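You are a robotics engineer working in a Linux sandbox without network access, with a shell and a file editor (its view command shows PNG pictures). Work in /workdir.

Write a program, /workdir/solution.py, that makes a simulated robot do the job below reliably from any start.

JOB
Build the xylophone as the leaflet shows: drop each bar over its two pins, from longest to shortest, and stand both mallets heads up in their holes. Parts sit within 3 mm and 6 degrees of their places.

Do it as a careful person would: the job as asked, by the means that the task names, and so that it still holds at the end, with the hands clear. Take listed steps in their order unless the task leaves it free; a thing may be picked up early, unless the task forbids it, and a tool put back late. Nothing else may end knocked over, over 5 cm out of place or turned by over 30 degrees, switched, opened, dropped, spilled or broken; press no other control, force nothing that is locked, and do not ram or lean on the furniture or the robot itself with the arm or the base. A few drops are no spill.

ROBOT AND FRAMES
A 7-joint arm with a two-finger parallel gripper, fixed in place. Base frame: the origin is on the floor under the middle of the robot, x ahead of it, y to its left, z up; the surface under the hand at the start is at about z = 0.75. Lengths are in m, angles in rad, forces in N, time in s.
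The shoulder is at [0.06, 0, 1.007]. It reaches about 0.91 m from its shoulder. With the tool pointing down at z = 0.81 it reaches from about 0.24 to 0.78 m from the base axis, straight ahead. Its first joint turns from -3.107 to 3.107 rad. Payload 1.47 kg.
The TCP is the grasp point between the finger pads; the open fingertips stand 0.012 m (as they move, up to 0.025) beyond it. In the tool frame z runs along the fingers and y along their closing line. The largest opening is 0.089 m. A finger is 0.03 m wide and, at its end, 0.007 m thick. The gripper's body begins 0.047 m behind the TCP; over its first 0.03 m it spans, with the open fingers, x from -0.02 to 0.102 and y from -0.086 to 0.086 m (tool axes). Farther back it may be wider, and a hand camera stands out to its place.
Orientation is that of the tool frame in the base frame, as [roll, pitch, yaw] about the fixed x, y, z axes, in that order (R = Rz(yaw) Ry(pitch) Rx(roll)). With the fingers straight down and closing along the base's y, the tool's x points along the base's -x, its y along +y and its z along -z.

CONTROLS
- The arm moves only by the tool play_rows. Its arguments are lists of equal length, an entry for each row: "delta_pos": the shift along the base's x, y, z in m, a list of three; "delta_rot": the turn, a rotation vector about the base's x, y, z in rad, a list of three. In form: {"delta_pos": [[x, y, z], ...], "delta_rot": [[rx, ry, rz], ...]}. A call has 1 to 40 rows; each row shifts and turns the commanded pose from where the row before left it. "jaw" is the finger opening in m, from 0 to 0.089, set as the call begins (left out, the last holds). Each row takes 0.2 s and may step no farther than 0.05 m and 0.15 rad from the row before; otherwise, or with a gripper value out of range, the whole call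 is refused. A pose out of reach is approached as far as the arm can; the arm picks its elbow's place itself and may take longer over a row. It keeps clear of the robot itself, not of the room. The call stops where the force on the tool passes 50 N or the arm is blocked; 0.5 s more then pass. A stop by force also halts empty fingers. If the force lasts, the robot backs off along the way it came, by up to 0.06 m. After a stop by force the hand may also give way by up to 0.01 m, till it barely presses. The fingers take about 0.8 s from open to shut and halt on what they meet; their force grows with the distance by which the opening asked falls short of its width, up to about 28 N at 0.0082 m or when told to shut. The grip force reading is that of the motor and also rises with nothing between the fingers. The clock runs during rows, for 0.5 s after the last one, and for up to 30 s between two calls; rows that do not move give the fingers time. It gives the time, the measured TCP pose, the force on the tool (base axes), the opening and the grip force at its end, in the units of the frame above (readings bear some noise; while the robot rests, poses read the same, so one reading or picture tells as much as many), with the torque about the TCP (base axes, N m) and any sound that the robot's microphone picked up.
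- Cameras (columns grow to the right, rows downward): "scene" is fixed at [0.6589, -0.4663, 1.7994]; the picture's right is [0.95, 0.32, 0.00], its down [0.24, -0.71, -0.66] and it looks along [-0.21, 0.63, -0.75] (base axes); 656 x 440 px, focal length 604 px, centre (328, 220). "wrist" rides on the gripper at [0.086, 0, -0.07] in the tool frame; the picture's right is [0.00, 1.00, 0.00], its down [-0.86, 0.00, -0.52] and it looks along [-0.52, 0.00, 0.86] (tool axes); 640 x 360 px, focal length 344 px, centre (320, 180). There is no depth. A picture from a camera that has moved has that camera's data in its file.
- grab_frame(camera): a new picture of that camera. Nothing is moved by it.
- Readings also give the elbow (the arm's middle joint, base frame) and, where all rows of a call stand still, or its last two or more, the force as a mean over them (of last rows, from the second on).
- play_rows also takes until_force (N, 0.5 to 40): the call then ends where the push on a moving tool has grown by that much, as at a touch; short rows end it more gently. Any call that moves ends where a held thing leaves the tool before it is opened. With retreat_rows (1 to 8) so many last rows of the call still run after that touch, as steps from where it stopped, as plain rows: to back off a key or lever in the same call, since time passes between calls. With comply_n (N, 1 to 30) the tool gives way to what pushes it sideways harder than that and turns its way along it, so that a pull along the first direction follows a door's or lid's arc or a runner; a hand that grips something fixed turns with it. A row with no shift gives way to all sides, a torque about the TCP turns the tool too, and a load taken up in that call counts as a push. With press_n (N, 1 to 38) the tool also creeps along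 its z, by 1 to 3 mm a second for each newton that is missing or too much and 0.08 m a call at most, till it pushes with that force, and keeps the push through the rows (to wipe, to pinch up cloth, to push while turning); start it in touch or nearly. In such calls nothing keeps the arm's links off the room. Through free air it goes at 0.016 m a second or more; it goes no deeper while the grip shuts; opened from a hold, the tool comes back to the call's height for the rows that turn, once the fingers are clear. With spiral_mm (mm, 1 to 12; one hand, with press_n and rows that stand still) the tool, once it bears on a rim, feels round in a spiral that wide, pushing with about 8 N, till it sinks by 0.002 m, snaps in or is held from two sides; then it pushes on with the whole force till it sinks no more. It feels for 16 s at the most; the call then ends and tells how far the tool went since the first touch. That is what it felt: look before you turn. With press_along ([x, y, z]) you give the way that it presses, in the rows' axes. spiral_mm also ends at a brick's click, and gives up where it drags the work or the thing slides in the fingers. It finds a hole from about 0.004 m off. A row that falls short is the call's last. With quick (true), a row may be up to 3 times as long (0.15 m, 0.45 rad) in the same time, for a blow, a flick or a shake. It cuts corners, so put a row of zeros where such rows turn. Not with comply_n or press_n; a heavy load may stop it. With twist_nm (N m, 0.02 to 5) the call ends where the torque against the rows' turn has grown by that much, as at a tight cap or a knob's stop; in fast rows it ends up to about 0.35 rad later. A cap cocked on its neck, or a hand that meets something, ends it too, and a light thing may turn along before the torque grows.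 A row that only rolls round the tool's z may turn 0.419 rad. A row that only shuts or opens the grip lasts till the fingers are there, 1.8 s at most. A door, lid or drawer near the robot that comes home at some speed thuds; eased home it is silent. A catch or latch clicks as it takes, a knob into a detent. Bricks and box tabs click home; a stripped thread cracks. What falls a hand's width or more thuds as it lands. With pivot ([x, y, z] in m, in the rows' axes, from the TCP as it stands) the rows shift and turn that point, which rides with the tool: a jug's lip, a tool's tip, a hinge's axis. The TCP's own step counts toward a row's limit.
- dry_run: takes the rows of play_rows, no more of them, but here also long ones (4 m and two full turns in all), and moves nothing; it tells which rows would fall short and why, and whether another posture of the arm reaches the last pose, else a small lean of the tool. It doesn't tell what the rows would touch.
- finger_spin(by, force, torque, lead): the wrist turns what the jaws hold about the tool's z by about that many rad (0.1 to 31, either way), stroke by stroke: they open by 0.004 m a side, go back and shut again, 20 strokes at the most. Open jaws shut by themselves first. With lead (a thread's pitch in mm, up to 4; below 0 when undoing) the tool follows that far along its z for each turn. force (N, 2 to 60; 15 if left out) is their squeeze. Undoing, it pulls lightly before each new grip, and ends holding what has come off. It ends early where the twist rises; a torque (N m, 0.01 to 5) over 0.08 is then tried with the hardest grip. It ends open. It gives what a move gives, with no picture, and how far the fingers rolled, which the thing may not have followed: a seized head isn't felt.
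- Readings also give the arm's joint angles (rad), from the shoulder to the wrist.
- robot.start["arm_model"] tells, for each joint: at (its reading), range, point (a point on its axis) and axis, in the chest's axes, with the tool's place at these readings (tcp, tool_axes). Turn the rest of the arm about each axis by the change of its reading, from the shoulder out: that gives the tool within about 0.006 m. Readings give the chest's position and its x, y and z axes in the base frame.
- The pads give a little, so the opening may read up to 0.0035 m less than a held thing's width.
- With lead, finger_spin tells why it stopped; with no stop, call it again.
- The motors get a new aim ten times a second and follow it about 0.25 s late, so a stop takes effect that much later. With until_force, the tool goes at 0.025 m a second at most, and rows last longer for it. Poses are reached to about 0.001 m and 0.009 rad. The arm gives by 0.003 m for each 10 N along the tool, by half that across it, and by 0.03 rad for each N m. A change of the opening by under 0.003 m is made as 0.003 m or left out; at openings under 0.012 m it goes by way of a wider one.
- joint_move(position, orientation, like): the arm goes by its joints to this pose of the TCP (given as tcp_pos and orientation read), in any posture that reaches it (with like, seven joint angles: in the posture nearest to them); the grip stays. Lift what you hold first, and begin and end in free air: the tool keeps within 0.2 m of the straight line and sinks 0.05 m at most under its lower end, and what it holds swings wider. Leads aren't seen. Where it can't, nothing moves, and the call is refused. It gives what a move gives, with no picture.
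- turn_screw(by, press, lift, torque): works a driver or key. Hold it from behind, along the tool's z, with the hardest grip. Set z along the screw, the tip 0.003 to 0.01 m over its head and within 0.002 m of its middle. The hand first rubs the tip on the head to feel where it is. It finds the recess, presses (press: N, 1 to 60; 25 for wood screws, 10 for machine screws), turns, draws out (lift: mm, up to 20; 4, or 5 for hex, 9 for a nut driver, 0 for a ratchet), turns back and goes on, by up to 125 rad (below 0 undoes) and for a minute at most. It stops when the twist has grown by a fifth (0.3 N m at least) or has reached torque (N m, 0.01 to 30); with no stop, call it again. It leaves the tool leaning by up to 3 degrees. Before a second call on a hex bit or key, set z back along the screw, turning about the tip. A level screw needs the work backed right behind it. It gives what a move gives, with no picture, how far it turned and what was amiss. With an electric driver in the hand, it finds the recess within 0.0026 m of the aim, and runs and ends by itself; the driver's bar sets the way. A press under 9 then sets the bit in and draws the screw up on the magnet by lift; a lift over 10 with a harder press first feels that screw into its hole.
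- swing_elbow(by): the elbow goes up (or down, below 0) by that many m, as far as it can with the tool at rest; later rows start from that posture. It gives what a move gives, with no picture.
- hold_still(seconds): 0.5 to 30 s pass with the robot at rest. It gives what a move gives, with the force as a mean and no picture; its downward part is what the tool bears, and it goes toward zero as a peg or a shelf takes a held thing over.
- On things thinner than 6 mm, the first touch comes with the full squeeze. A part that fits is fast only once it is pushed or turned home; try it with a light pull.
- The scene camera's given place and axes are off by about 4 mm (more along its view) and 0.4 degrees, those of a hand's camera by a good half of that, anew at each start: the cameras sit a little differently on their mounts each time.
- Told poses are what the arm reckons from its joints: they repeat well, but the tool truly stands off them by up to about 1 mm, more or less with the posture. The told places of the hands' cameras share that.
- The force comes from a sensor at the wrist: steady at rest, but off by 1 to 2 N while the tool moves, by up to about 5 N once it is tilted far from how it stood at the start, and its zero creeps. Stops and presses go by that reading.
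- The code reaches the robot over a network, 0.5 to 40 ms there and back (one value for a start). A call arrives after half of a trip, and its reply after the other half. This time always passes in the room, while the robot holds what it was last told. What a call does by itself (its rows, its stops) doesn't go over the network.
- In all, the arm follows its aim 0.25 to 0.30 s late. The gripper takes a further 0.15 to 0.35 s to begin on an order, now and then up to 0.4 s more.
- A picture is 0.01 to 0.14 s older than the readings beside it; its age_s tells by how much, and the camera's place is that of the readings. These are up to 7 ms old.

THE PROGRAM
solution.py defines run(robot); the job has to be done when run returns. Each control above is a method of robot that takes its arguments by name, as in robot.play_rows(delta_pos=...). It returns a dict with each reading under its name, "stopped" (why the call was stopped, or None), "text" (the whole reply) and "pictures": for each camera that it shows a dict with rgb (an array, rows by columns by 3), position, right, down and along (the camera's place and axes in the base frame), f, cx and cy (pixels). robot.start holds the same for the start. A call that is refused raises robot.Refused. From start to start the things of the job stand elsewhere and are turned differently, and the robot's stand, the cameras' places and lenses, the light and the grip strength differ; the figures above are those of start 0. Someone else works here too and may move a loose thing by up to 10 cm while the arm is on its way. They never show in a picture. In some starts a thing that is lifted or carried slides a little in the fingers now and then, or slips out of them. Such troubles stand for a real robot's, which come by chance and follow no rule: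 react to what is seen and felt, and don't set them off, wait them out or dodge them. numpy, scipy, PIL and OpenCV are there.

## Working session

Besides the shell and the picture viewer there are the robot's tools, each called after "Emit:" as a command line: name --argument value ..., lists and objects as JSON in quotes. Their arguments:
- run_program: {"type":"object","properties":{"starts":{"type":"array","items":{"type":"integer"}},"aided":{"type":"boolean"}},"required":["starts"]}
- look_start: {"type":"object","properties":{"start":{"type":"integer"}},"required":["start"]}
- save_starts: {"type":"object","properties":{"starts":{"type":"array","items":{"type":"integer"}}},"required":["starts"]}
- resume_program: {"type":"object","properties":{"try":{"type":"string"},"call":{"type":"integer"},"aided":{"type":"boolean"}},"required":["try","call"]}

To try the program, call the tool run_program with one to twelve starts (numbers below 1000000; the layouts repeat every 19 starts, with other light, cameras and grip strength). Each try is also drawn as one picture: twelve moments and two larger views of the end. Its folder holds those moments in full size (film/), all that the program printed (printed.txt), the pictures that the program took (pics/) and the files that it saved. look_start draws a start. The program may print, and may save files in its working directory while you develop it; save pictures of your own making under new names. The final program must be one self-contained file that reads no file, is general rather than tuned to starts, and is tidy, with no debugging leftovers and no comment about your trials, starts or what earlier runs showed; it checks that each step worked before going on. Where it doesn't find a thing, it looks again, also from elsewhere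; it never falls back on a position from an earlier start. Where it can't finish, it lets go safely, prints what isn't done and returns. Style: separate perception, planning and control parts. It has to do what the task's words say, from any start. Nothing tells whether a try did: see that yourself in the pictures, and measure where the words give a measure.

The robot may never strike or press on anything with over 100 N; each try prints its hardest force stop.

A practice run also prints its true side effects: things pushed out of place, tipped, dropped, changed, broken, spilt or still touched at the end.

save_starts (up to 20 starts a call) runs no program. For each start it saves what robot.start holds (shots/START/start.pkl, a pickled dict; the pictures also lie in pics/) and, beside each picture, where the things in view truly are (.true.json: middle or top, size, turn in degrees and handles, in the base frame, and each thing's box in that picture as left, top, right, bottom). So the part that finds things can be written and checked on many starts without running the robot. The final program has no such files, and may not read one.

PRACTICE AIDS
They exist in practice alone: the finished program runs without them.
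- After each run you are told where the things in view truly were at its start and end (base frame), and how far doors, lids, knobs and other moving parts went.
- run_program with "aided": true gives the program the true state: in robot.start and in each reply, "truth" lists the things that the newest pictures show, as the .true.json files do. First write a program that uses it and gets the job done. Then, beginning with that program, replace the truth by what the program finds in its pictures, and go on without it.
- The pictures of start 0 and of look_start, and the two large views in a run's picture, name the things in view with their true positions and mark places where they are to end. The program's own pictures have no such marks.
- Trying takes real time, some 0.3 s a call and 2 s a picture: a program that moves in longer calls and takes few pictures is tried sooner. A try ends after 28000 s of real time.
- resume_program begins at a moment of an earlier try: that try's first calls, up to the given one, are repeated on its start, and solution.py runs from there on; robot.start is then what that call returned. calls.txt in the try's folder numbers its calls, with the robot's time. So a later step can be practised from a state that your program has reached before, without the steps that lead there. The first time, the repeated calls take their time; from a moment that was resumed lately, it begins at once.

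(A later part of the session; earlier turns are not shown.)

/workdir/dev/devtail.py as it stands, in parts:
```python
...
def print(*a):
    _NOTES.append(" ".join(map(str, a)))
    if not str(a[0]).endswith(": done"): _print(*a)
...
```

```bash
cd /workdir && ls runs/023_start40017 runs/023_start40017/film; ls dev; sed -n 1480,2040p solution.py
```

```text
runs/023_start40017:
calls.txt
film
film.png
pics
printed.txt
solution.py

runs/023_start40017/film:
00_0s.png
01_34s.png
02_64s.png
03_102s.png
04_130s.png
05_184s.png
06_234s.png
07_322s.png
08_399s.png
09_517s.png
10_613s.png
11_683s.png
build.py
col.py
d0.npy
d1.npy
devtail.py
ed.py
jm.py
lib.py
lst.py
m1.png
m2.png
me0.pkl
meas.py
meas2.py
meas3.py
meas4.py
mkset.py
mock.py
mont.py
moved.py
o1.txt
old_cal.py
set.pkl
setlib.py
sheet.py
sheet_scene_0.png
sheet_scene_12.png
sheet_scene_18.png
sheet_scene_6.png
sheet_wrist_0.png
sheet_wrist_12.png
sheet_wrist_18.png
sheet_wrist_6.png
showlog.py
t1.py
t2.py
t2m.py
t3.py
t4.py
t5.py
t6.py
t7.py
t8.py
t9.py
t_cal.py
t_cal2.py
t_cal3.py
t_mal.py
t_malfp.py
t_meas.py
t_pairs.py
t_swing.py
t_swing2.py
t_wander.py
x1.py
x2.py
x_chaos.py
x_chaos_bars.py
x_shift.py
    def check_load(self):
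        if self.load is not None and self.jaw < 0.5 * self.load.GRIP_WIDTH:
            self.load = None
            raise Setback("it slipped out of the fingers")

    def scene_view(self):
        return View(self.robot.grab_frame(camera="scene")["pictures"]["scene"])

    def wrist_view(self):
        """A picture from the hand, once that has come to rest."""
        self.reading = self.robot.hold_still(seconds=0.5)
        self.check_load()
        fingers = [box.grown(0.001).at(self.pose) for box in Hand.fingers(self.jaw)]
        return View(self.robot.grab_frame(camera="wrist")["pictures"]["wrist"], fingers, self.mount_error)

    def play(self, poses, step=0.045, **options):
        """Goes through the poses in straight lines; tells whether it got to the last one."""
        steps = steps_through(self.aim, poses, step)
        for first in range(0, len(steps), 40):
            rows = list(zip([self.aim] + steps[first:], steps[first:first + 40]))
            self.reading = self.robot.play_rows(delta_pos=[(new.t - old.t).tolist() for old, new in rows],
                                                delta_rot=[turn_vector(new.R @ old.R.T).tolist() for old, new in rows],
                                                **options)
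            self.aim = rows[-1][1]
            arrived = not self.reading["stopped"] and self.settles()
            # Rows count from the commanded pose, which the readings only approximate.
            self.aim = self.aim.nudged(0.15 * self.aim.offset(self.pose)) if arrived else self.pose
            self.check_load()
            if not arrived:
                return False
        return True

    def settles(self):
        """Whether the tool is at its aim, or gets there in a moment."""
        def there():
            lag = self.aim.offset(self.pose)
            return np.linalg.norm(lag[:3]) < 0.003 and np.linalg.norm(lag[3:]) < 0.03

        if not there():
            self.reading = self.robot.hold_still(seconds=0.5)
        return there()

    def move(self, *poses, **options):
        if not self.play(poses, **options):
            raise Setback(f"the arm fell short ({self.reading['stopped'] or 'out of reach'})")

    def travel(self, goal, z, onward=(), **options):
        """To the goal by way of height z, with the elbow where the way and the moves onward need it."""
        barred = []
        while len(barred) < 4:
            way = self.reach.way(self.aim, self.joints, goal, z, onward, barred)
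            if way is None:
                break
            self.move(*way.before, **options)
            if way.halt is None or self.swing(*way.halt):
                return self.move(*way.after, **options)
            barred.append(way.kind)
        raise Setback("the arm finds no way there")

    def swing(self, tool, posture):
        """Goes by the joints to a pose and posture, or else back to where it was; tells whether it got there."""
        passed = []
        for stop in self.reach.swing(self.joints, tool, posture):
            passed.append((self.pose, self.joints))
            if not self.joint_move(*stop):
                for earlier in reversed(passed[:-1]):
                    self.joint_move(*earlier)
                return False
        return True

    def joint_move(self, tool, posture):
        """Tells whether the robot found a way."""
        try:
            self.reading = self.robot.joint_move(position=tool.t.tolist(), like=posture.tolist(),
                                                 orientation=Rotation.from_matrix(tool.R).as_euler("xyz").tolist())
        except self.robot.Refused:
            return False
        self.aim = self.pose
        self.check_load()
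        return True

    def feel(self, *poses, force=3.0, step=0.0015):
        """Goes slowly through the poses; tells whether a touch stopped it."""
        return not self.play(poses, step, until_force=force)

    def rise(self, z):
        self.play(self.reach.climb(self.aim, z))

    def set_jaw(self, jaw):
        self.reading = self.robot.play_rows(delta_pos=[[0, 0, 0]], delta_rot=[[0, 0, 0]], jaw=jaw)

    def grip(self, model, pose):
        """Shuts the fingers on a part that lies at this pose."""
        self.set_jaw(0.0)
        if not 0.6 * model.GRIP_WIDTH < self.jaw < model.GRIP_WIDTH + 0.006:
            raise Setback(f"the fingers shut at {self.jaw:.3f} m")
        self.load, self.in_hand = model, squared(model, self.pose.inverse() @ pose)

    def release(self, gap):
        self.load = None
        self.set_jaw(min(Hand.OPEN, self.jaw + gap))


# =============================================================================
# The job
# =============================================================================

ATTEMPTS = 8


class Workshop:
    """Finds the frame and the loose parts, and remembers where they were last seen."""

    def __init__(self, arm):
        self.arm, self.reach = arm, arm.reach
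        self.frame = None
        self.loose_bars = {}
        self.filled = []
        self.finds = []     # the places at which parts have lain

    def set_filled(self, slots):
        self.filled = slots
        self.reach.heads = [(self.frame @ slot.pose).place(MALLET.HEAD) for slot in slots if slot.model is MALLET]

    @property
    def travel_z(self):
        tall = self.arm.load is MALLET or any(slot.model is MALLET for slot in self.filled)
        return SAFE_Z if tall else CARRY_Z

    @property
    def low_z(self):
        """The least height for a close look."""
        return max(CARRY_Z, self.travel_z - 0.08)

    def built(self, frame=None):
        """The solids of the bars and mallets that are in their places."""
        return [box for slot in self.filled for box in solids_at(slot.model, (frame or self.frame) @ slot.pose)]

    def obstacles(self):
        return (solids_at(FRAME, self.frame) + self.built()
                + [box for bar, pose in self.loose_bars.items() for box in solids_at(bar, pose)])

    def view_from(self, tool):
        """The wrist camera's view from a pose, or None if the arm doesn't get there."""
        if tool is None:
            return None
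        load = self.arm.load
        try:
            self.arm.travel(tool, max(self.travel_z, min(SAFE_Z, tool.t[2])), **({} if load else {"jaw": Hand.OPEN}))
        except self.arm.setbacks:
            if load is not self.arm.load:
                raise
            return None
        return self.arm.wrist_view()

    def survey(self, targets):
        """Looks at each target from a safe height; yields the target and the view."""
        seen = []
        for target in targets:
            if all(np.linalg.norm(target - other) > 0.05 for other in seen):
                seen.append(target)
                view = self.view_from(look_pose(self.reach, target, 0.3, lowest=SAFE_Z))
                if view is not None:
                    yield target, view

    def all_around(self, bearing, radii=(0.42, 0.68)):
        """Targets that cover what the arm can reach, from a bearing outward."""
        for swing, radius in itertools.product((0, 0.45, -0.45, 0.9, -0.9, 1.35, -1.35), radii):
            yield at_z(self.reach.shoulder + radius * turn((bearing + swing) * Z)[:, 0], LYING_Z)

    # ---- the frame ----

    def frame_in(self, view, centre, radius, least):
        """The frame's pose, if at least that share of its outline is to be seen."""
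        guesses = ([self.frame] if self.frame else []) + frame_guesses(view, centre, radius, self.filled)
        fits = [fit_frame(guess, [view.behind(self.built(guess))]) for guess in guesses]
        shares = [support(FRAME, pose, [view.behind(self.built(pose))])["all"] for pose in fits]
        return fits[int(np.argmax(shares))] if max(shares, default=0) > least else None

    def frame_hints(self):
        """Where to look for the frame: where it was, where the scene camera shows it, all around."""
        if self.frame is not None:
            yield self.frame.t
        for target in self.all_around(0.6):
            pose = self.frame_in(self.arm.scene_view(), self.reach.shoulder, 0.9, 0.4)
            if pose is not None:
                yield pose.t
            yield target

    def find_frame(self):
        for target, view in self.survey(self.frame_hints()):
            pose = self.frame_in(view.behind(self.arm.load_solids()), target, 0.4, 0.62)
            if pose is not None:
                self.frame = pose
                return
        raise Setback("the frame isn't to be seen")

    def frame_views(self, lowest, distance):
        """Views of the frame with the hand turned three ways."""
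        for swing, pitch in ((1.5, 0), (0, 0.5), (-1.5, 0)):
            target = self.frame.place(0.045 * Z)
            tool = looking_at(target, self.reach.bearing(target) + swing, pitch, distance)
            view = self.view_from(self.reach.raised(tool, lowest))
            if view is not None:
                yield view

    def calibrate(self):
        """Learns how the wrist camera sits on its mount."""
        views = [*self.frame_views(CARRY_Z, 0.26), *itertools.islice(self.frame_views(CARRY_Z - 0.01, 0.17), 1)]
        if len(views) < 3:
            raise Setback("the frame can't be seen from enough sides")
        frame, mount_error, shares = calibrate_mount(self.frame, views)
        if sorted(shares)[-3] < 0.5:
            raise Setback("the views of the frame don't agree")
        self.frame, self.arm.mount_error = frame, mount_error

    def track_frame(self, view, hidden=()):
        """Refines the frame's pose from a near view; tells whether it still stands there."""
        pose = follow_frame(self.frame, view.behind([*self.built(), *hidden]))
        self.frame = pose or self.frame
        return pose is not None

    def around(self, slot, view):
        """The view with the block and the other mallet in the way of the slot's part."""
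        others = [box for other in self.filled if other is not slot and other.model is MALLET
                  for box in solids_at(MALLET, self.frame @ other.pose)]
        return view.behind([FRAME.screens[0].at(self.frame), *others], 0)

    def sits(self, slot, view):
        """Whether the view shows the slot's part in its place."""
        return shows_in_place(self.around(slot, view), slot.model, self.frame @ slot.pose)

    def missing(self, slots):
        """Those of the slots whose parts aren't seen in their places from any side."""
        self.find_frame()
        for view in self.frame_views(SAFE_Z, 0.38):
            self.track_frame(view)
            slots = [slot for slot in slots if not self.sits(slot, view)]
            if not slots:
                break
        return slots

    def leans(self):
        """For each standing mallet, how far its head is off upright."""
        middle = self.frame.place((FRAME.SOCKET_X, 0, 0.1))
        views = [self.view_from(look_pose(self.reach, middle, 0.24, aside, SAFE_Z)) for aside in (0.08, -0.08)]
        views = [view for view in views if view and self.track_frame(view)]
        if not views:
            raise Setback("the mallets aren't to be seen")
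        return [(slot, lean_of([self.around(slot, view) for view in views], self.frame @ slot.pose))
                for slot in self.filled if slot.model is MALLET]

    # ---- loose parts ----

    def part_hints(self, model, last_seen):
        """Where to look for a part: where it was, where the scene camera shows its like, all around."""
        yield from (at_z(point, LYING_Z) for point in last_seen)
        for others in (self.finds[-2:], [self.frame.place(FRAME.PIN_TOP * Z)]):
            yield from self.scene_hints(model) + others
        yield from self.finds + [pose.t for pose in self.loose_bars.values()]
        yield from self.all_around(self.reach.bearing(self.frame.t))

    def scene_hints(self, model):
        """Where the scene camera seems to show a part. Of two mallets, the one by the sockets has to go first."""
        scene, centre = self.arm.scene_view(), at_z(self.frame.t, LYING_Z)
        if model is not MALLET:
            return [pose.t for pose in bar_guesses(scene, model, centre, 0.65)[:2]]
        places = [pose.place(MALLET.MIDDLE) for pose in mallet_guesses(scene, centre, 0.65, 0.003)[:3]]
        loose = len(SLOTS) - len(self.filled)
        return sorted(places[:loose], key=lambda place: -self.frame.local(place)[0]) + places[loose:]

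    def locate(self, model, last_seen):
        """A loose part with its exact pose. The hand goes low only where the part is known to be."""
        known = self.loose_bars.pop(model, None)
        part = known and self.measure(model, known.t, self.low_z)
        if part:
            return part
        for target, view in self.survey(self.part_hints(model, last_seen + ([known.t] if known else []))):
            for lead in leads(view, model, target):
                rough = self.measure(model, lead, SAFE_Z)
                if rough:
                    return self.measure(model, rough.pose.place(model.MIDDLE), self.low_z) or rough
        raise Setback("it isn't to be seen")

    def measure(self, model, target, lowest):
        """The part if two views of the place show it; other bars there are noted."""
        views = [self.view_from(look_pose(self.reach, target, 0.24, aside, lowest)) for aside in (0.05, -0.05)]
        if None in views:
            return None
        if model is MALLET:
            return mallet_from_two_views(views, target, self.obstacles())
        found = bars_from_two_views(views, target, set(BARS) - {slot.model for slot in self.filled})
        pose = found.pop(model, None)
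        self.loose_bars.update(found)
        return Part(model, pose) if pose else bar_by_outline(views, target, model, self.obstacles())


class Builder:
    """Takes the parts one by one to their places and checks each."""

    def __init__(self, robot):
        self.arm = Arm(robot)
        self.reach = self.arm.reach
        self.shop = Workshop(self.arm)
        self.last_seen = []     # where the part of this step has been
        self.shunned = []       # (point, radius) of the places where it has been reached for
        self.taken_at = None    # the tool pose at which it was last gripped
        self.brought = False    # whether it has been over its place

    def build(self):
        """Fills the slots in their order, then looks the work over and mends it."""
        shop = self.shop
        if not self.persist("finding the frame", self.get_ready):
            return
        for _ in range(2):
            for slot in plan_order(self.reach, shop.frame):
                if slot not in shop.filled and not self.persist(slot.name, self.fill, slot):
                    return
            self.persist("looking it over", self.look_over)
            if len(shop.filled) == len(SLOTS):
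                self.persist("setting the mallets upright", self.right_mallets)
                return

    def persist(self, name, step, *arguments):
        """Tries a step till it works; tells whether it did."""
        self.last_seen, self.shunned, self.taken_at, self.brought = [], [], None, False
        for _ in range(ATTEMPTS):
            try:
                step(*arguments)
                print(f"{name}: done")
                return True
            except self.arm.setbacks as setback:
                print(f"{name}: {setback}")
                if self.taken_at:
                    self.last_seen.insert(0, self.arm.pose.t)
                self.free_hand()
        return False

    def get_ready(self):
        self.shop.find_frame()
        self.shop.calibrate()

    def look_over(self):
        missing = self.shop.missing(self.shop.filled)
        self.shop.set_filled([slot for slot in self.shop.filled if slot not in missing])

    def fill(self, slot):
        """Fetches the slot's part and puts it in, unless an earlier attempt has left it there."""
        shop = self.shop
        if not self.brought or shop.missing([slot]):
            self.brought = False
            part = shop.locate(slot.model, self.last_seen)
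            if not is_at(*part, shop.frame @ slot.pose):
                self.take(*part)
                (self.stand_mallet if slot.model is MALLET else self.lay_bar)(slot)
        shop.set_filled(shop.filled + [slot])

    # ---- taking and putting down ----

    def take(self, model, pose):
        """Grips a loose part and lifts it."""
        arm, shop = self.arm, self.shop
        self.last_seen = [pose.place(model.MIDDLE)]
        shop.finds += self.last_seen
        for _ in range(3):
            grasp = plan_grasp(self.reach, model, pose, shop.obstacles(), self.shunned)
            if grasp is None:
                raise Setback("there is no way to grip it")
            arm.travel(backed_off(grasp.tool), shop.travel_z, [grasp.tool], jaw=grasp.jaw)
            now = still_there(arm.wrist_view(), model, pose)
            if now is None:
                raise Setback("it has been moved")
            if self.reach_down(now @ pose.inverse() @ grasp.tool, grasp.depth):
                self.taken_at = arm.aim
                arm.grip(model, now)
                return arm.move(arm.aim.shifted(0.02 * Z), step=0.01)
        raise Setback("the fingers meet something beside it")

    def reach_down(self, tool, depth):
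        """Brings the open fingers down beside a part; tells whether they got deep enough to grip it."""
        arm = self.arm
        self.shunned.append((fingertips(tool), 0.009))
        if not (arm.feel(backed_off(tool, 0.02), step=0.005) or arm.feel(tool, step=0.002)):
            return True
        if depth - arm.pose.local(tool.t)[2] > LEAST_DEPTH - 0.001:
            arm.move(arm.aim.shifted(0.0005 * Z))
            return True
        self.shunned.append((fingertips(tool), 0.035))
        arm.move(backed_off(tool))
        return False

    def free_hand(self):
        """Lays down what the hand holds, and takes the hand up."""
        arm = self.arm
        for attempt in range(3):
            try:
                if arm.load:
                    self.lay_down(self.bare_spot() if attempt == 0 else None)
                elif arm.pose.t[2] < CARRY_Z:
                    arm.release(0.005)
                arm.rise(self.shop.travel_z)
                return
            except arm.setbacks as setback:
                print(f"putting down: {setback}")

    def bare_spot(self):
        """A tool pose that lays the load on bare table, or None."""
        arm, shop = self.arm, self.shop
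        for target, view in shop.survey(shop.all_around(self.reach.bearing(self.taken_at.t), (0.48,))):
            tool = plan_lay_down(self.reach, bare_places(view.behind(arm.load_solids(), 0.005), target),
                                 arm.load, arm.in_hand, shop.obstacles())
            if tool is not None:
                return tool
        return None

    def lay_down(self, tool):
        """Lowers the load at that tool pose, or else where it was taken, till it touches; lets go."""
        arm, tool = self.arm, tool or self.taken_at
        arm.travel(tool.shifted((0.1 if arm.load is MALLET else 0.05) * Z), self.shop.travel_z, [tool])
        arm.feel(tool.shifted(-0.008 * Z), force=2.5, step=0.003)
        arm.release(0.012)
        self.last_seen = [tool.t]
        arm.move(backed_off(arm.aim, 0.03), step=0.01)

    def see_load(self):
        """Measures how the load sits in the fingers; gives the view."""
        arm = self.arm
        view = arm.wrist_view()
        held = held_part(view, arm.load, arm.load_pose, arm.pose)
        if held is None:
            raise Setback("it has shifted too far in the fingers")
        arm.load_pose = held
        return view

    def line_up(self, slot, height):
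        """Brings the load that high over its slot and looks at both; gives the pose that it is to have."""
        arm, shop = self.arm, self.shop
        for _ in range(3):
            goal = plan_place(self.reach, slot.model, shop.frame @ slot.pose, arm.in_hand, shop.obstacles())
            if goal is None:
                raise Setback("its place is out of reach")
            place, hover = shop.frame.inverse() @ goal, arm.tool_for(goal).shifted(height * Z)
            step = arm.aim.offset(hover)
            if np.linalg.norm(step[:3]) > 0.025 or np.linalg.norm(step[3:]) > 0.3:
                arm.travel(self.reach.raised(hover, shop.travel_z), shop.travel_z, [hover, arm.tool_for(goal)])
            self.brought = True
            if arm.feel(hover, force=6, step=0.005):
                arm.move(arm.aim.shifted(0.012 * Z))
            if shop.track_frame(self.see_load(), arm.load_solids()):
                return shop.frame @ place
            shop.find_frame()
        raise Setback("the frame isn't where it was seen")

    # ---- bars ----

    def lay_bar(self, slot):
        arm, shop = self.arm, self.shop
        if arm.load is not slot.model:
            raise Setback("it stood on edge and has to be laid flat")
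        if abs(arm.jaw - Bar.WIDTH) > 0.0012:
            raise Setback("it sits askew in the fingers")
        if not any(self.thread_bar(slot, offset) for offset in TRIAL_OFFSETS):
            raise Setback("it doesn't go over its pins")
        arm.release(0.005)
        arm.move(arm.aim.shifted(0.02 * Z), step=0.01)
        arm.rise(arm.aim.t[2] + 0.06)
        view = arm.wrist_view()
        shop.track_frame(view, solids_at(slot.model, shop.frame @ slot.pose))
        if not shop.sits(slot, view):
            raise Setback("it doesn't lie on its seat")

    def thread_bar(self, slot, offset):
        """Lowers the bar over its pins; tells whether both have gone into the holes."""
        arm, pins = self.arm, FRAME.PIN_TOP - FRAME.FELT_TOP
        seat = self.line_up(slot, pins + 0.012)
        tool = arm.tool_for(seat).shifted(offset)
        end = tool.shifted(release_height(tool, seat) * Z)
        arm.feel(tool.shifted((pins + 0.005) * Z), end, force=4)
        if arm.pose.t[2] - end.t[2] < 0.003:
            held = held_part(arm.wrist_view(), arm.load, arm.load_pose, arm.pose)
            if held is None or held.tilt < 0.1:
                return True
        arm.move(tool.shifted((pins + 0.012) * Z), step=0.01)
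        return False

    # ---- mallets ----

    def stand_mallet(self, slot):
        arm, shop = self.arm, self.shop
        if Hand.view_margin(arm.in_hand.t) < Hand.LEAST_MARGIN:
            raise Setback("it has to be laid down and taken anew")
        if not any(self.sink_mallet(slot, 0.6 * offset) for offset in TRIAL_OFFSETS):
            raise Setback("it doesn't go into its hole")
        arm.release(0.02)
        arm.move(backed_off(arm.aim, 0.07), step=0.015)
        view = arm.wrist_view()
        shop.track_frame(view, solids_at(MALLET, shop.frame @ slot.pose))
        arm.rise(SAFE_Z)
        if not shop.sits(slot, view):
            raise Setback("it doesn't stand in its hole")

    def sink_mallet(self, slot, offset):
        """Lowers the mallet into its socket; tells whether it is well inside."""
        arm = self.arm
        stand = self.touch_block(self.line_up(slot, SOCKET.DEPTH + 0.012))
        tool = arm.tool_for(stand).shifted(offset)
        arm.move(arm.aim.shifted(0.004 * Z), tool.shifted((SOCKET.DEPTH + 0.004) * Z), step=0.005)
        arm.feel(tool.shifted(0.006 * Z), force=8)
        if arm.pose.t[2] - tool.t[2] < 0.008:
            arm.feel(tool.shifted(-0.004 * Z), force=4, step=0.001)
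        if arm.pose.t[2] - tool.t[2] < SOCKET.DEPTH / 2:
            return True
        arm.move(tool.shifted((SOCKET.DEPTH + 0.012) * Z), step=0.01)
        return False

    def touch_block(self, stand):
        """Rests the tip beside the socket, where one picture shows just how far apart they are.

        Gives the pose of the mallet in that socket.
        """
        arm, rim = self.arm, stand.t + SOCKET.DEPTH * Z
        across = unit(arm.tool_for(stand).R[:, 1] * (1, 1, 0))
        outward = rim - self.shop.frame.place(FRAME.SOCKET_X * X)
        beside = arm.tool_for(stand).shifted(np.copysign(0.014, across @ outward) * across + SOCKET.DEPTH * Z)
        if not arm.feel(beside.shifted(0.009 * Z), step=0.004):
            if not arm.feel(beside.shifted(-0.01 * Z), step=0.001):
                raise Setback("its tip doesn't meet the block")
        view = arm.wrist_view()
        held = held_part(view, MALLET, arm.load_pose, arm.pose)
        arm.load_pose = with_tip_at_height(held or arm.load_pose, view, rim[2], arm.pose)
        return stand.shifted(socket_centre(view.behind(arm.load_solids(), 0), rim) - rim)

    def right_mallets(self):
        """Brings a mallet that leans in its socket upright, by closing the fingers round its head."""
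        arm, shop = self.arm, self.shop
        for _ in range(3):
            slot, lean = max(shop.leans(), key=lambda entry: np.linalg.norm(entry[1]))
            if np.linalg.norm(lean) < 0.003:
                return
            tool = plan_righting(self.reach, (shop.frame @ slot.pose).place(MALLET.HEAD), lean)
            if tool is None:
                break
            arm.travel(backed_off(tool, 0.03), SAFE_Z, [tool], jaw=0.046)
            if not arm.feel(tool):
                arm.set_jaw(2 * MALLET.HEAD_RADIUS + 0.001)
                arm.set_jaw(0.036)
            arm.move(backed_off(tool, 0.03), step=0.01)
            arm.rise(SAFE_Z)
        print("A mallet leans a little in its hole.")


def run(robot):
    builder = Builder(robot)
    try:
        builder.build()
    except Exception as error:
        print(f"Stopped by an error: {error!r}")
    builder.free_hand()
    undone = [slot.name for slot in SLOTS if slot not in builder.shop.filled]
    print("Not done: " + ", ".join(undone) if undone else "The xylophone is built.")
```

```bash
cd /workdir && cat > dev/final_check.py <<'EOF'
import numpy as np
# start: frame x y yaw | 8 bars x y yaw | 2 mallets x y   (all bars z .801, all mallets z .847)
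D = {
30012:".362 .475 91|.364 .315 -89 .365 .355 -89 .363 .394 -90 .362 .435 90 .362 .475 90 .362 .514 -89 .361 .555 -89 .361 .596 -90|.386 .65 .335 .649",
30013:".336 .419 -47|.226 .536 -47 .254 .506 -47 .281 .477 -46 .308 .448 -47 .335 .419 -47 .363 .389 -47 .39 .36 -47 .418 .331 -48|.436 .274 .474 .31",
30014:".311 .467 -158|.459 .527 -158 .422 .513 21 .385 .497 22 .348 .483 22 .311 .466 23 .274 .452 22 .237 .436 22 .2 .422 22|.159 .378 .14 .426",
30015:".398 .396 -49|.293 .516 -49 .319 .486 -49 .346 .455 -49 .372 .425 131 .397 .396 -49 .425 .366 -51 .45 .336 -49 .477 .306 -49|.492 .247 .532 .282",
30016:".478 .352 -44|.363 .464 -44 .392 .436 -45 .421 .408 -44 .449 .38 -44 .478 .352 -43 .506 .324 -44 .535 .297 -43 .563 .268 -43|.584 .213 .621 .25",
30017:".375 .29 175|.535 .277 -5 .495 .28 -3 .455 .283 -4 .415 .286 -5 .374 .29 -5 .335 .293 -5 .295 .296 -5 .256 .299 -3|.2 .278 .203 .33",
30018:".495 .436 -51|.394 .56 -51 .42 .53 -51 .445 .499 -51 .47 .467 128 .495 .436 -51 .519 .405 -51 .545 .373 -52 .57 .341 -51|.584 .284 .624 .317",
30019:".298 .3 -25|.154 .369 -25 .191 .351 -25 .226 .334 -25 .262 .317 -26 .299 .299 -26 .334 .282 -26 .371 .266 -25 .407 .249 -24|.444 .202 .467 .249",
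40014:".311 .376 -72|.262 .528 -72 .274 .49 -71 .286 .453 -73 .299 .415 -72 .311 .376 -72 .323 .338 -71 .336 .3 -72 .348 .262 -72|.341 .203 .389 .218",
40015:".372 .37 -57|.284 .503 -57 .306 .47 -56 .329 .436 123 .349 .402 -56 .372 .37 -57 .394 .336 -56 .416 .303 -56 .438 .269 -56|.446 .21 .49 .239",
40016:".381 .32 -68|.321 .468 -67 .337 .431 -68 .351 .394 -69 .366 .356 -68 .381 .319 -68 .396 .283 -69 .411 .246 -68 .426 .208 -67|.422 .149 .47 .168",
40017:".055 .46 87|.047 .301 -93 .049 .34 87 .051 .381 87 .053 .42 87 .055 .461 87 .058 .5 87 .059 .539 88 .06 .58 88|.089 .632 .036 .636",
40018:".463 -.008 141|.589 -.108 -39 .557 -.083 -38 .526 -.058 -39 .495 -.033 -39 .463 -.008 -39 .432 .017 -38 .401 .041 -38 .369 .067 -39|.343 .121 .312 .081",
40019:".387 .457 95|.399 .298 -85 .397 .337 -85 .394 .377 -85 .39 .417 -85 .387 .457 -86 .384 .496 -85 .381 .536 -85 .377 .577 -85|.399 .633 .347 .628",
40020:".4 .344 -42|.28 .452 -42 .31 .424 -42 .34 .398 -42 .37 .371 -41 .4 .344 -42 .429 .317 -41 .459 .291 -42 .488 .264 -42|.512 .208 .547 .247",
40021:".397 .382 -121|.48 .518 -122 .46 .484 -121 .438 .451 -121 .418 .416 -122 .397 .382 59 .377 .349 -122 .356 .314 -122 .335 .279 -120|.285 .247 .329 .22",
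40022:".45 .381 -57|.363 .515 -57 .385 .482 -57 .407 .448 -58 .428 .414 123 .45 .381 -58 .471 .348 123 .493 .314 -56 .515 .28 -57|.523 .221 .566 .25",
40023:".364 .43 44|.249 .319 44 .278 .346 43 .307 .374 44 .336 .401 43 .364 .43 44 .393 .457 43 .422 .485 -136 .451 .512 45|.508 .532 .473 .568",
40024:".367 .42 7|.208 .399 8 .248 .404 8 .287 .409 7 .328 .414 8 .366 .419 7 .407 .425 7 .446 .43 7 .485 .435 7|.543 .416 .536 .468"}
worst = np.zeros(3)
for s, t in D.items():
    f, b, m = (np.array(p.split(), float) for p in t.split("|"))
    b, m = b.reshape(8, 3), m.reshape(2, 2)
    seats = np.c_[-0.1595 + 0.04 * np.arange(8), np.zeros(8)]
    def loc(p, a):
        a = np.radians(a); return (p - f[:2]) @ np.array([[np.cos(a), -np.sin(a)], [np.sin(a), np.cos(a)]])
    yaw = min(f[2] + np.linspace(-.5, .5, 41), key=lambda a: ((loc(b[:, :2], a) - seats) ** 2).sum())
    eb = np.linalg.norm(loc(b[:, :2], yaw) - seats, axis=1).max() * 1e3
    ea = np.abs((b[:, 2] - yaw + 90) % 180 - 90).max()
    lm = loc(m, yaw); em = np.hypot(lm[:, 0] - .1745, np.abs(lm[:, 1]) - .026).max() * 1e3
    worst = np.maximum(worst, (eb, ea, em))
    print(s, f"bars {eb:.1f} mm {ea:.1f} deg, mallets {em:.1f} mm, both holes {lm[0,1]*lm[1,1]<0}")
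print("worst", worst.round(1))
EOF
python3 dev/final_check.py; cmp solution.py runs/024_start40024/solution.py && cmp solution.py runs/023_start30012/solution.py && echo same file; grep -h -c slipped runs/02[34]_*/printed.txt | tr '\n' ' '; echo; grep -l -E "slipped|askew" runs/02[34]_*/printed.txt
```

```text
30012 bars 1.6 mm 0.8 deg, mallets 1.4 mm, both holes True
30013 bars 1.4 mm 1.1 deg, mallets 0.6 mm, both holes True
30014 bars 1.1 mm 1.2 deg, mallets 1.2 mm, both holes True
30015 bars 1.4 mm 2.2 deg, mallets 1.6 mm, both holes True
30016 bars 1.4 mm 1.3 deg, mallets 1.7 mm, both holes True
30017 bars 1.3 mm 1.6 deg, mallets 1.0 mm, both holes True
30018 bars 1.5 mm 0.7 deg, mallets 1.0 mm, both holes True
30019 bars 1.0 mm 1.4 deg, mallets 0.6 mm, both holes True
40014 bars 1.5 mm 1.1 deg, mallets 1.5 mm, both holes True
40015 bars 1.6 mm 0.6 deg, mallets 0.4 mm, both holes True
40016 bars 0.7 mm 1.0 deg, mallets 0.6 mm, both holes True
40017 bars 1.4 mm 0.8 deg, mallets 1.6 mm, both holes True
40018 bars 1.5 mm 0.5 deg, mallets 1.9 mm, both holes True
40019 bars 1.4 mm 0.6 deg, mallets 0.9 mm, both holes True
40020 bars 1.9 mm 1.0 deg, mallets 0.4 mm, both holes True
40021 bars 1.9 mm 1.3 deg, mallets 1.1 mm, both holes True
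40022 bars 1.4 mm 1.2 deg, mallets 1.6 mm, both holes True
40023 bars 1.6 mm 1.0 deg, mallets 2.3 mm, both holes True
40024 bars 1.8 mm 0.5 deg, mallets 1.1 mm, both holes True
worst [1.9 2.2 2.3]
same file
0 0 1 0 0 0 0 2 0 1 0 1 0 0 0 0 0 1 0 
runs/023_start30014/printed.txt
runs/023_start30019/printed.txt
runs/023_start40015/printed.txt
runs/023_start40016/printed.txt
runs/023_start40017/printed.txt
runs/024_start40023/printed.txt
```

View /workdir/runs/024_start40023/film.png

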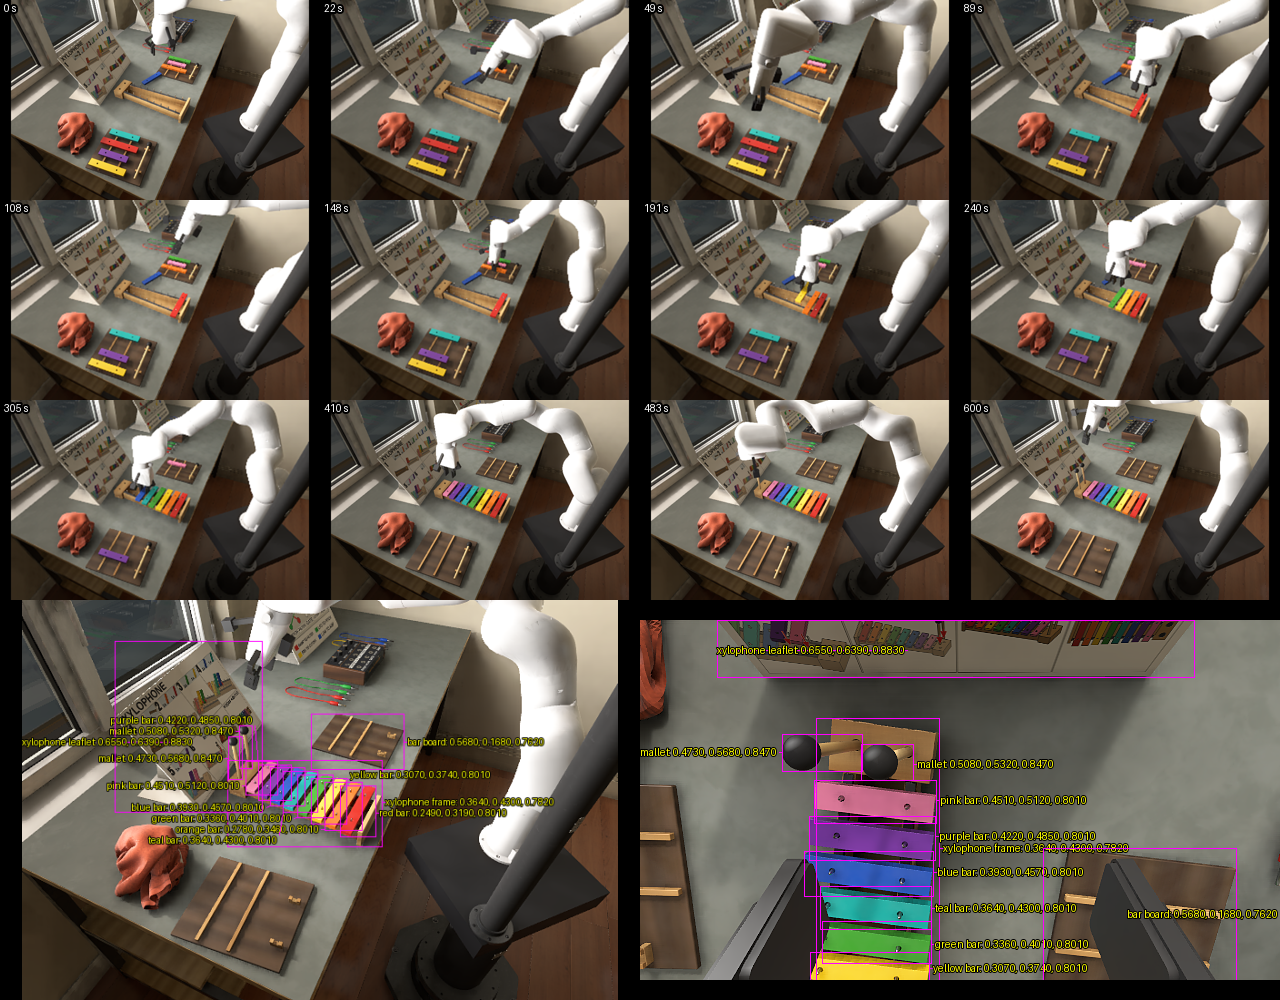

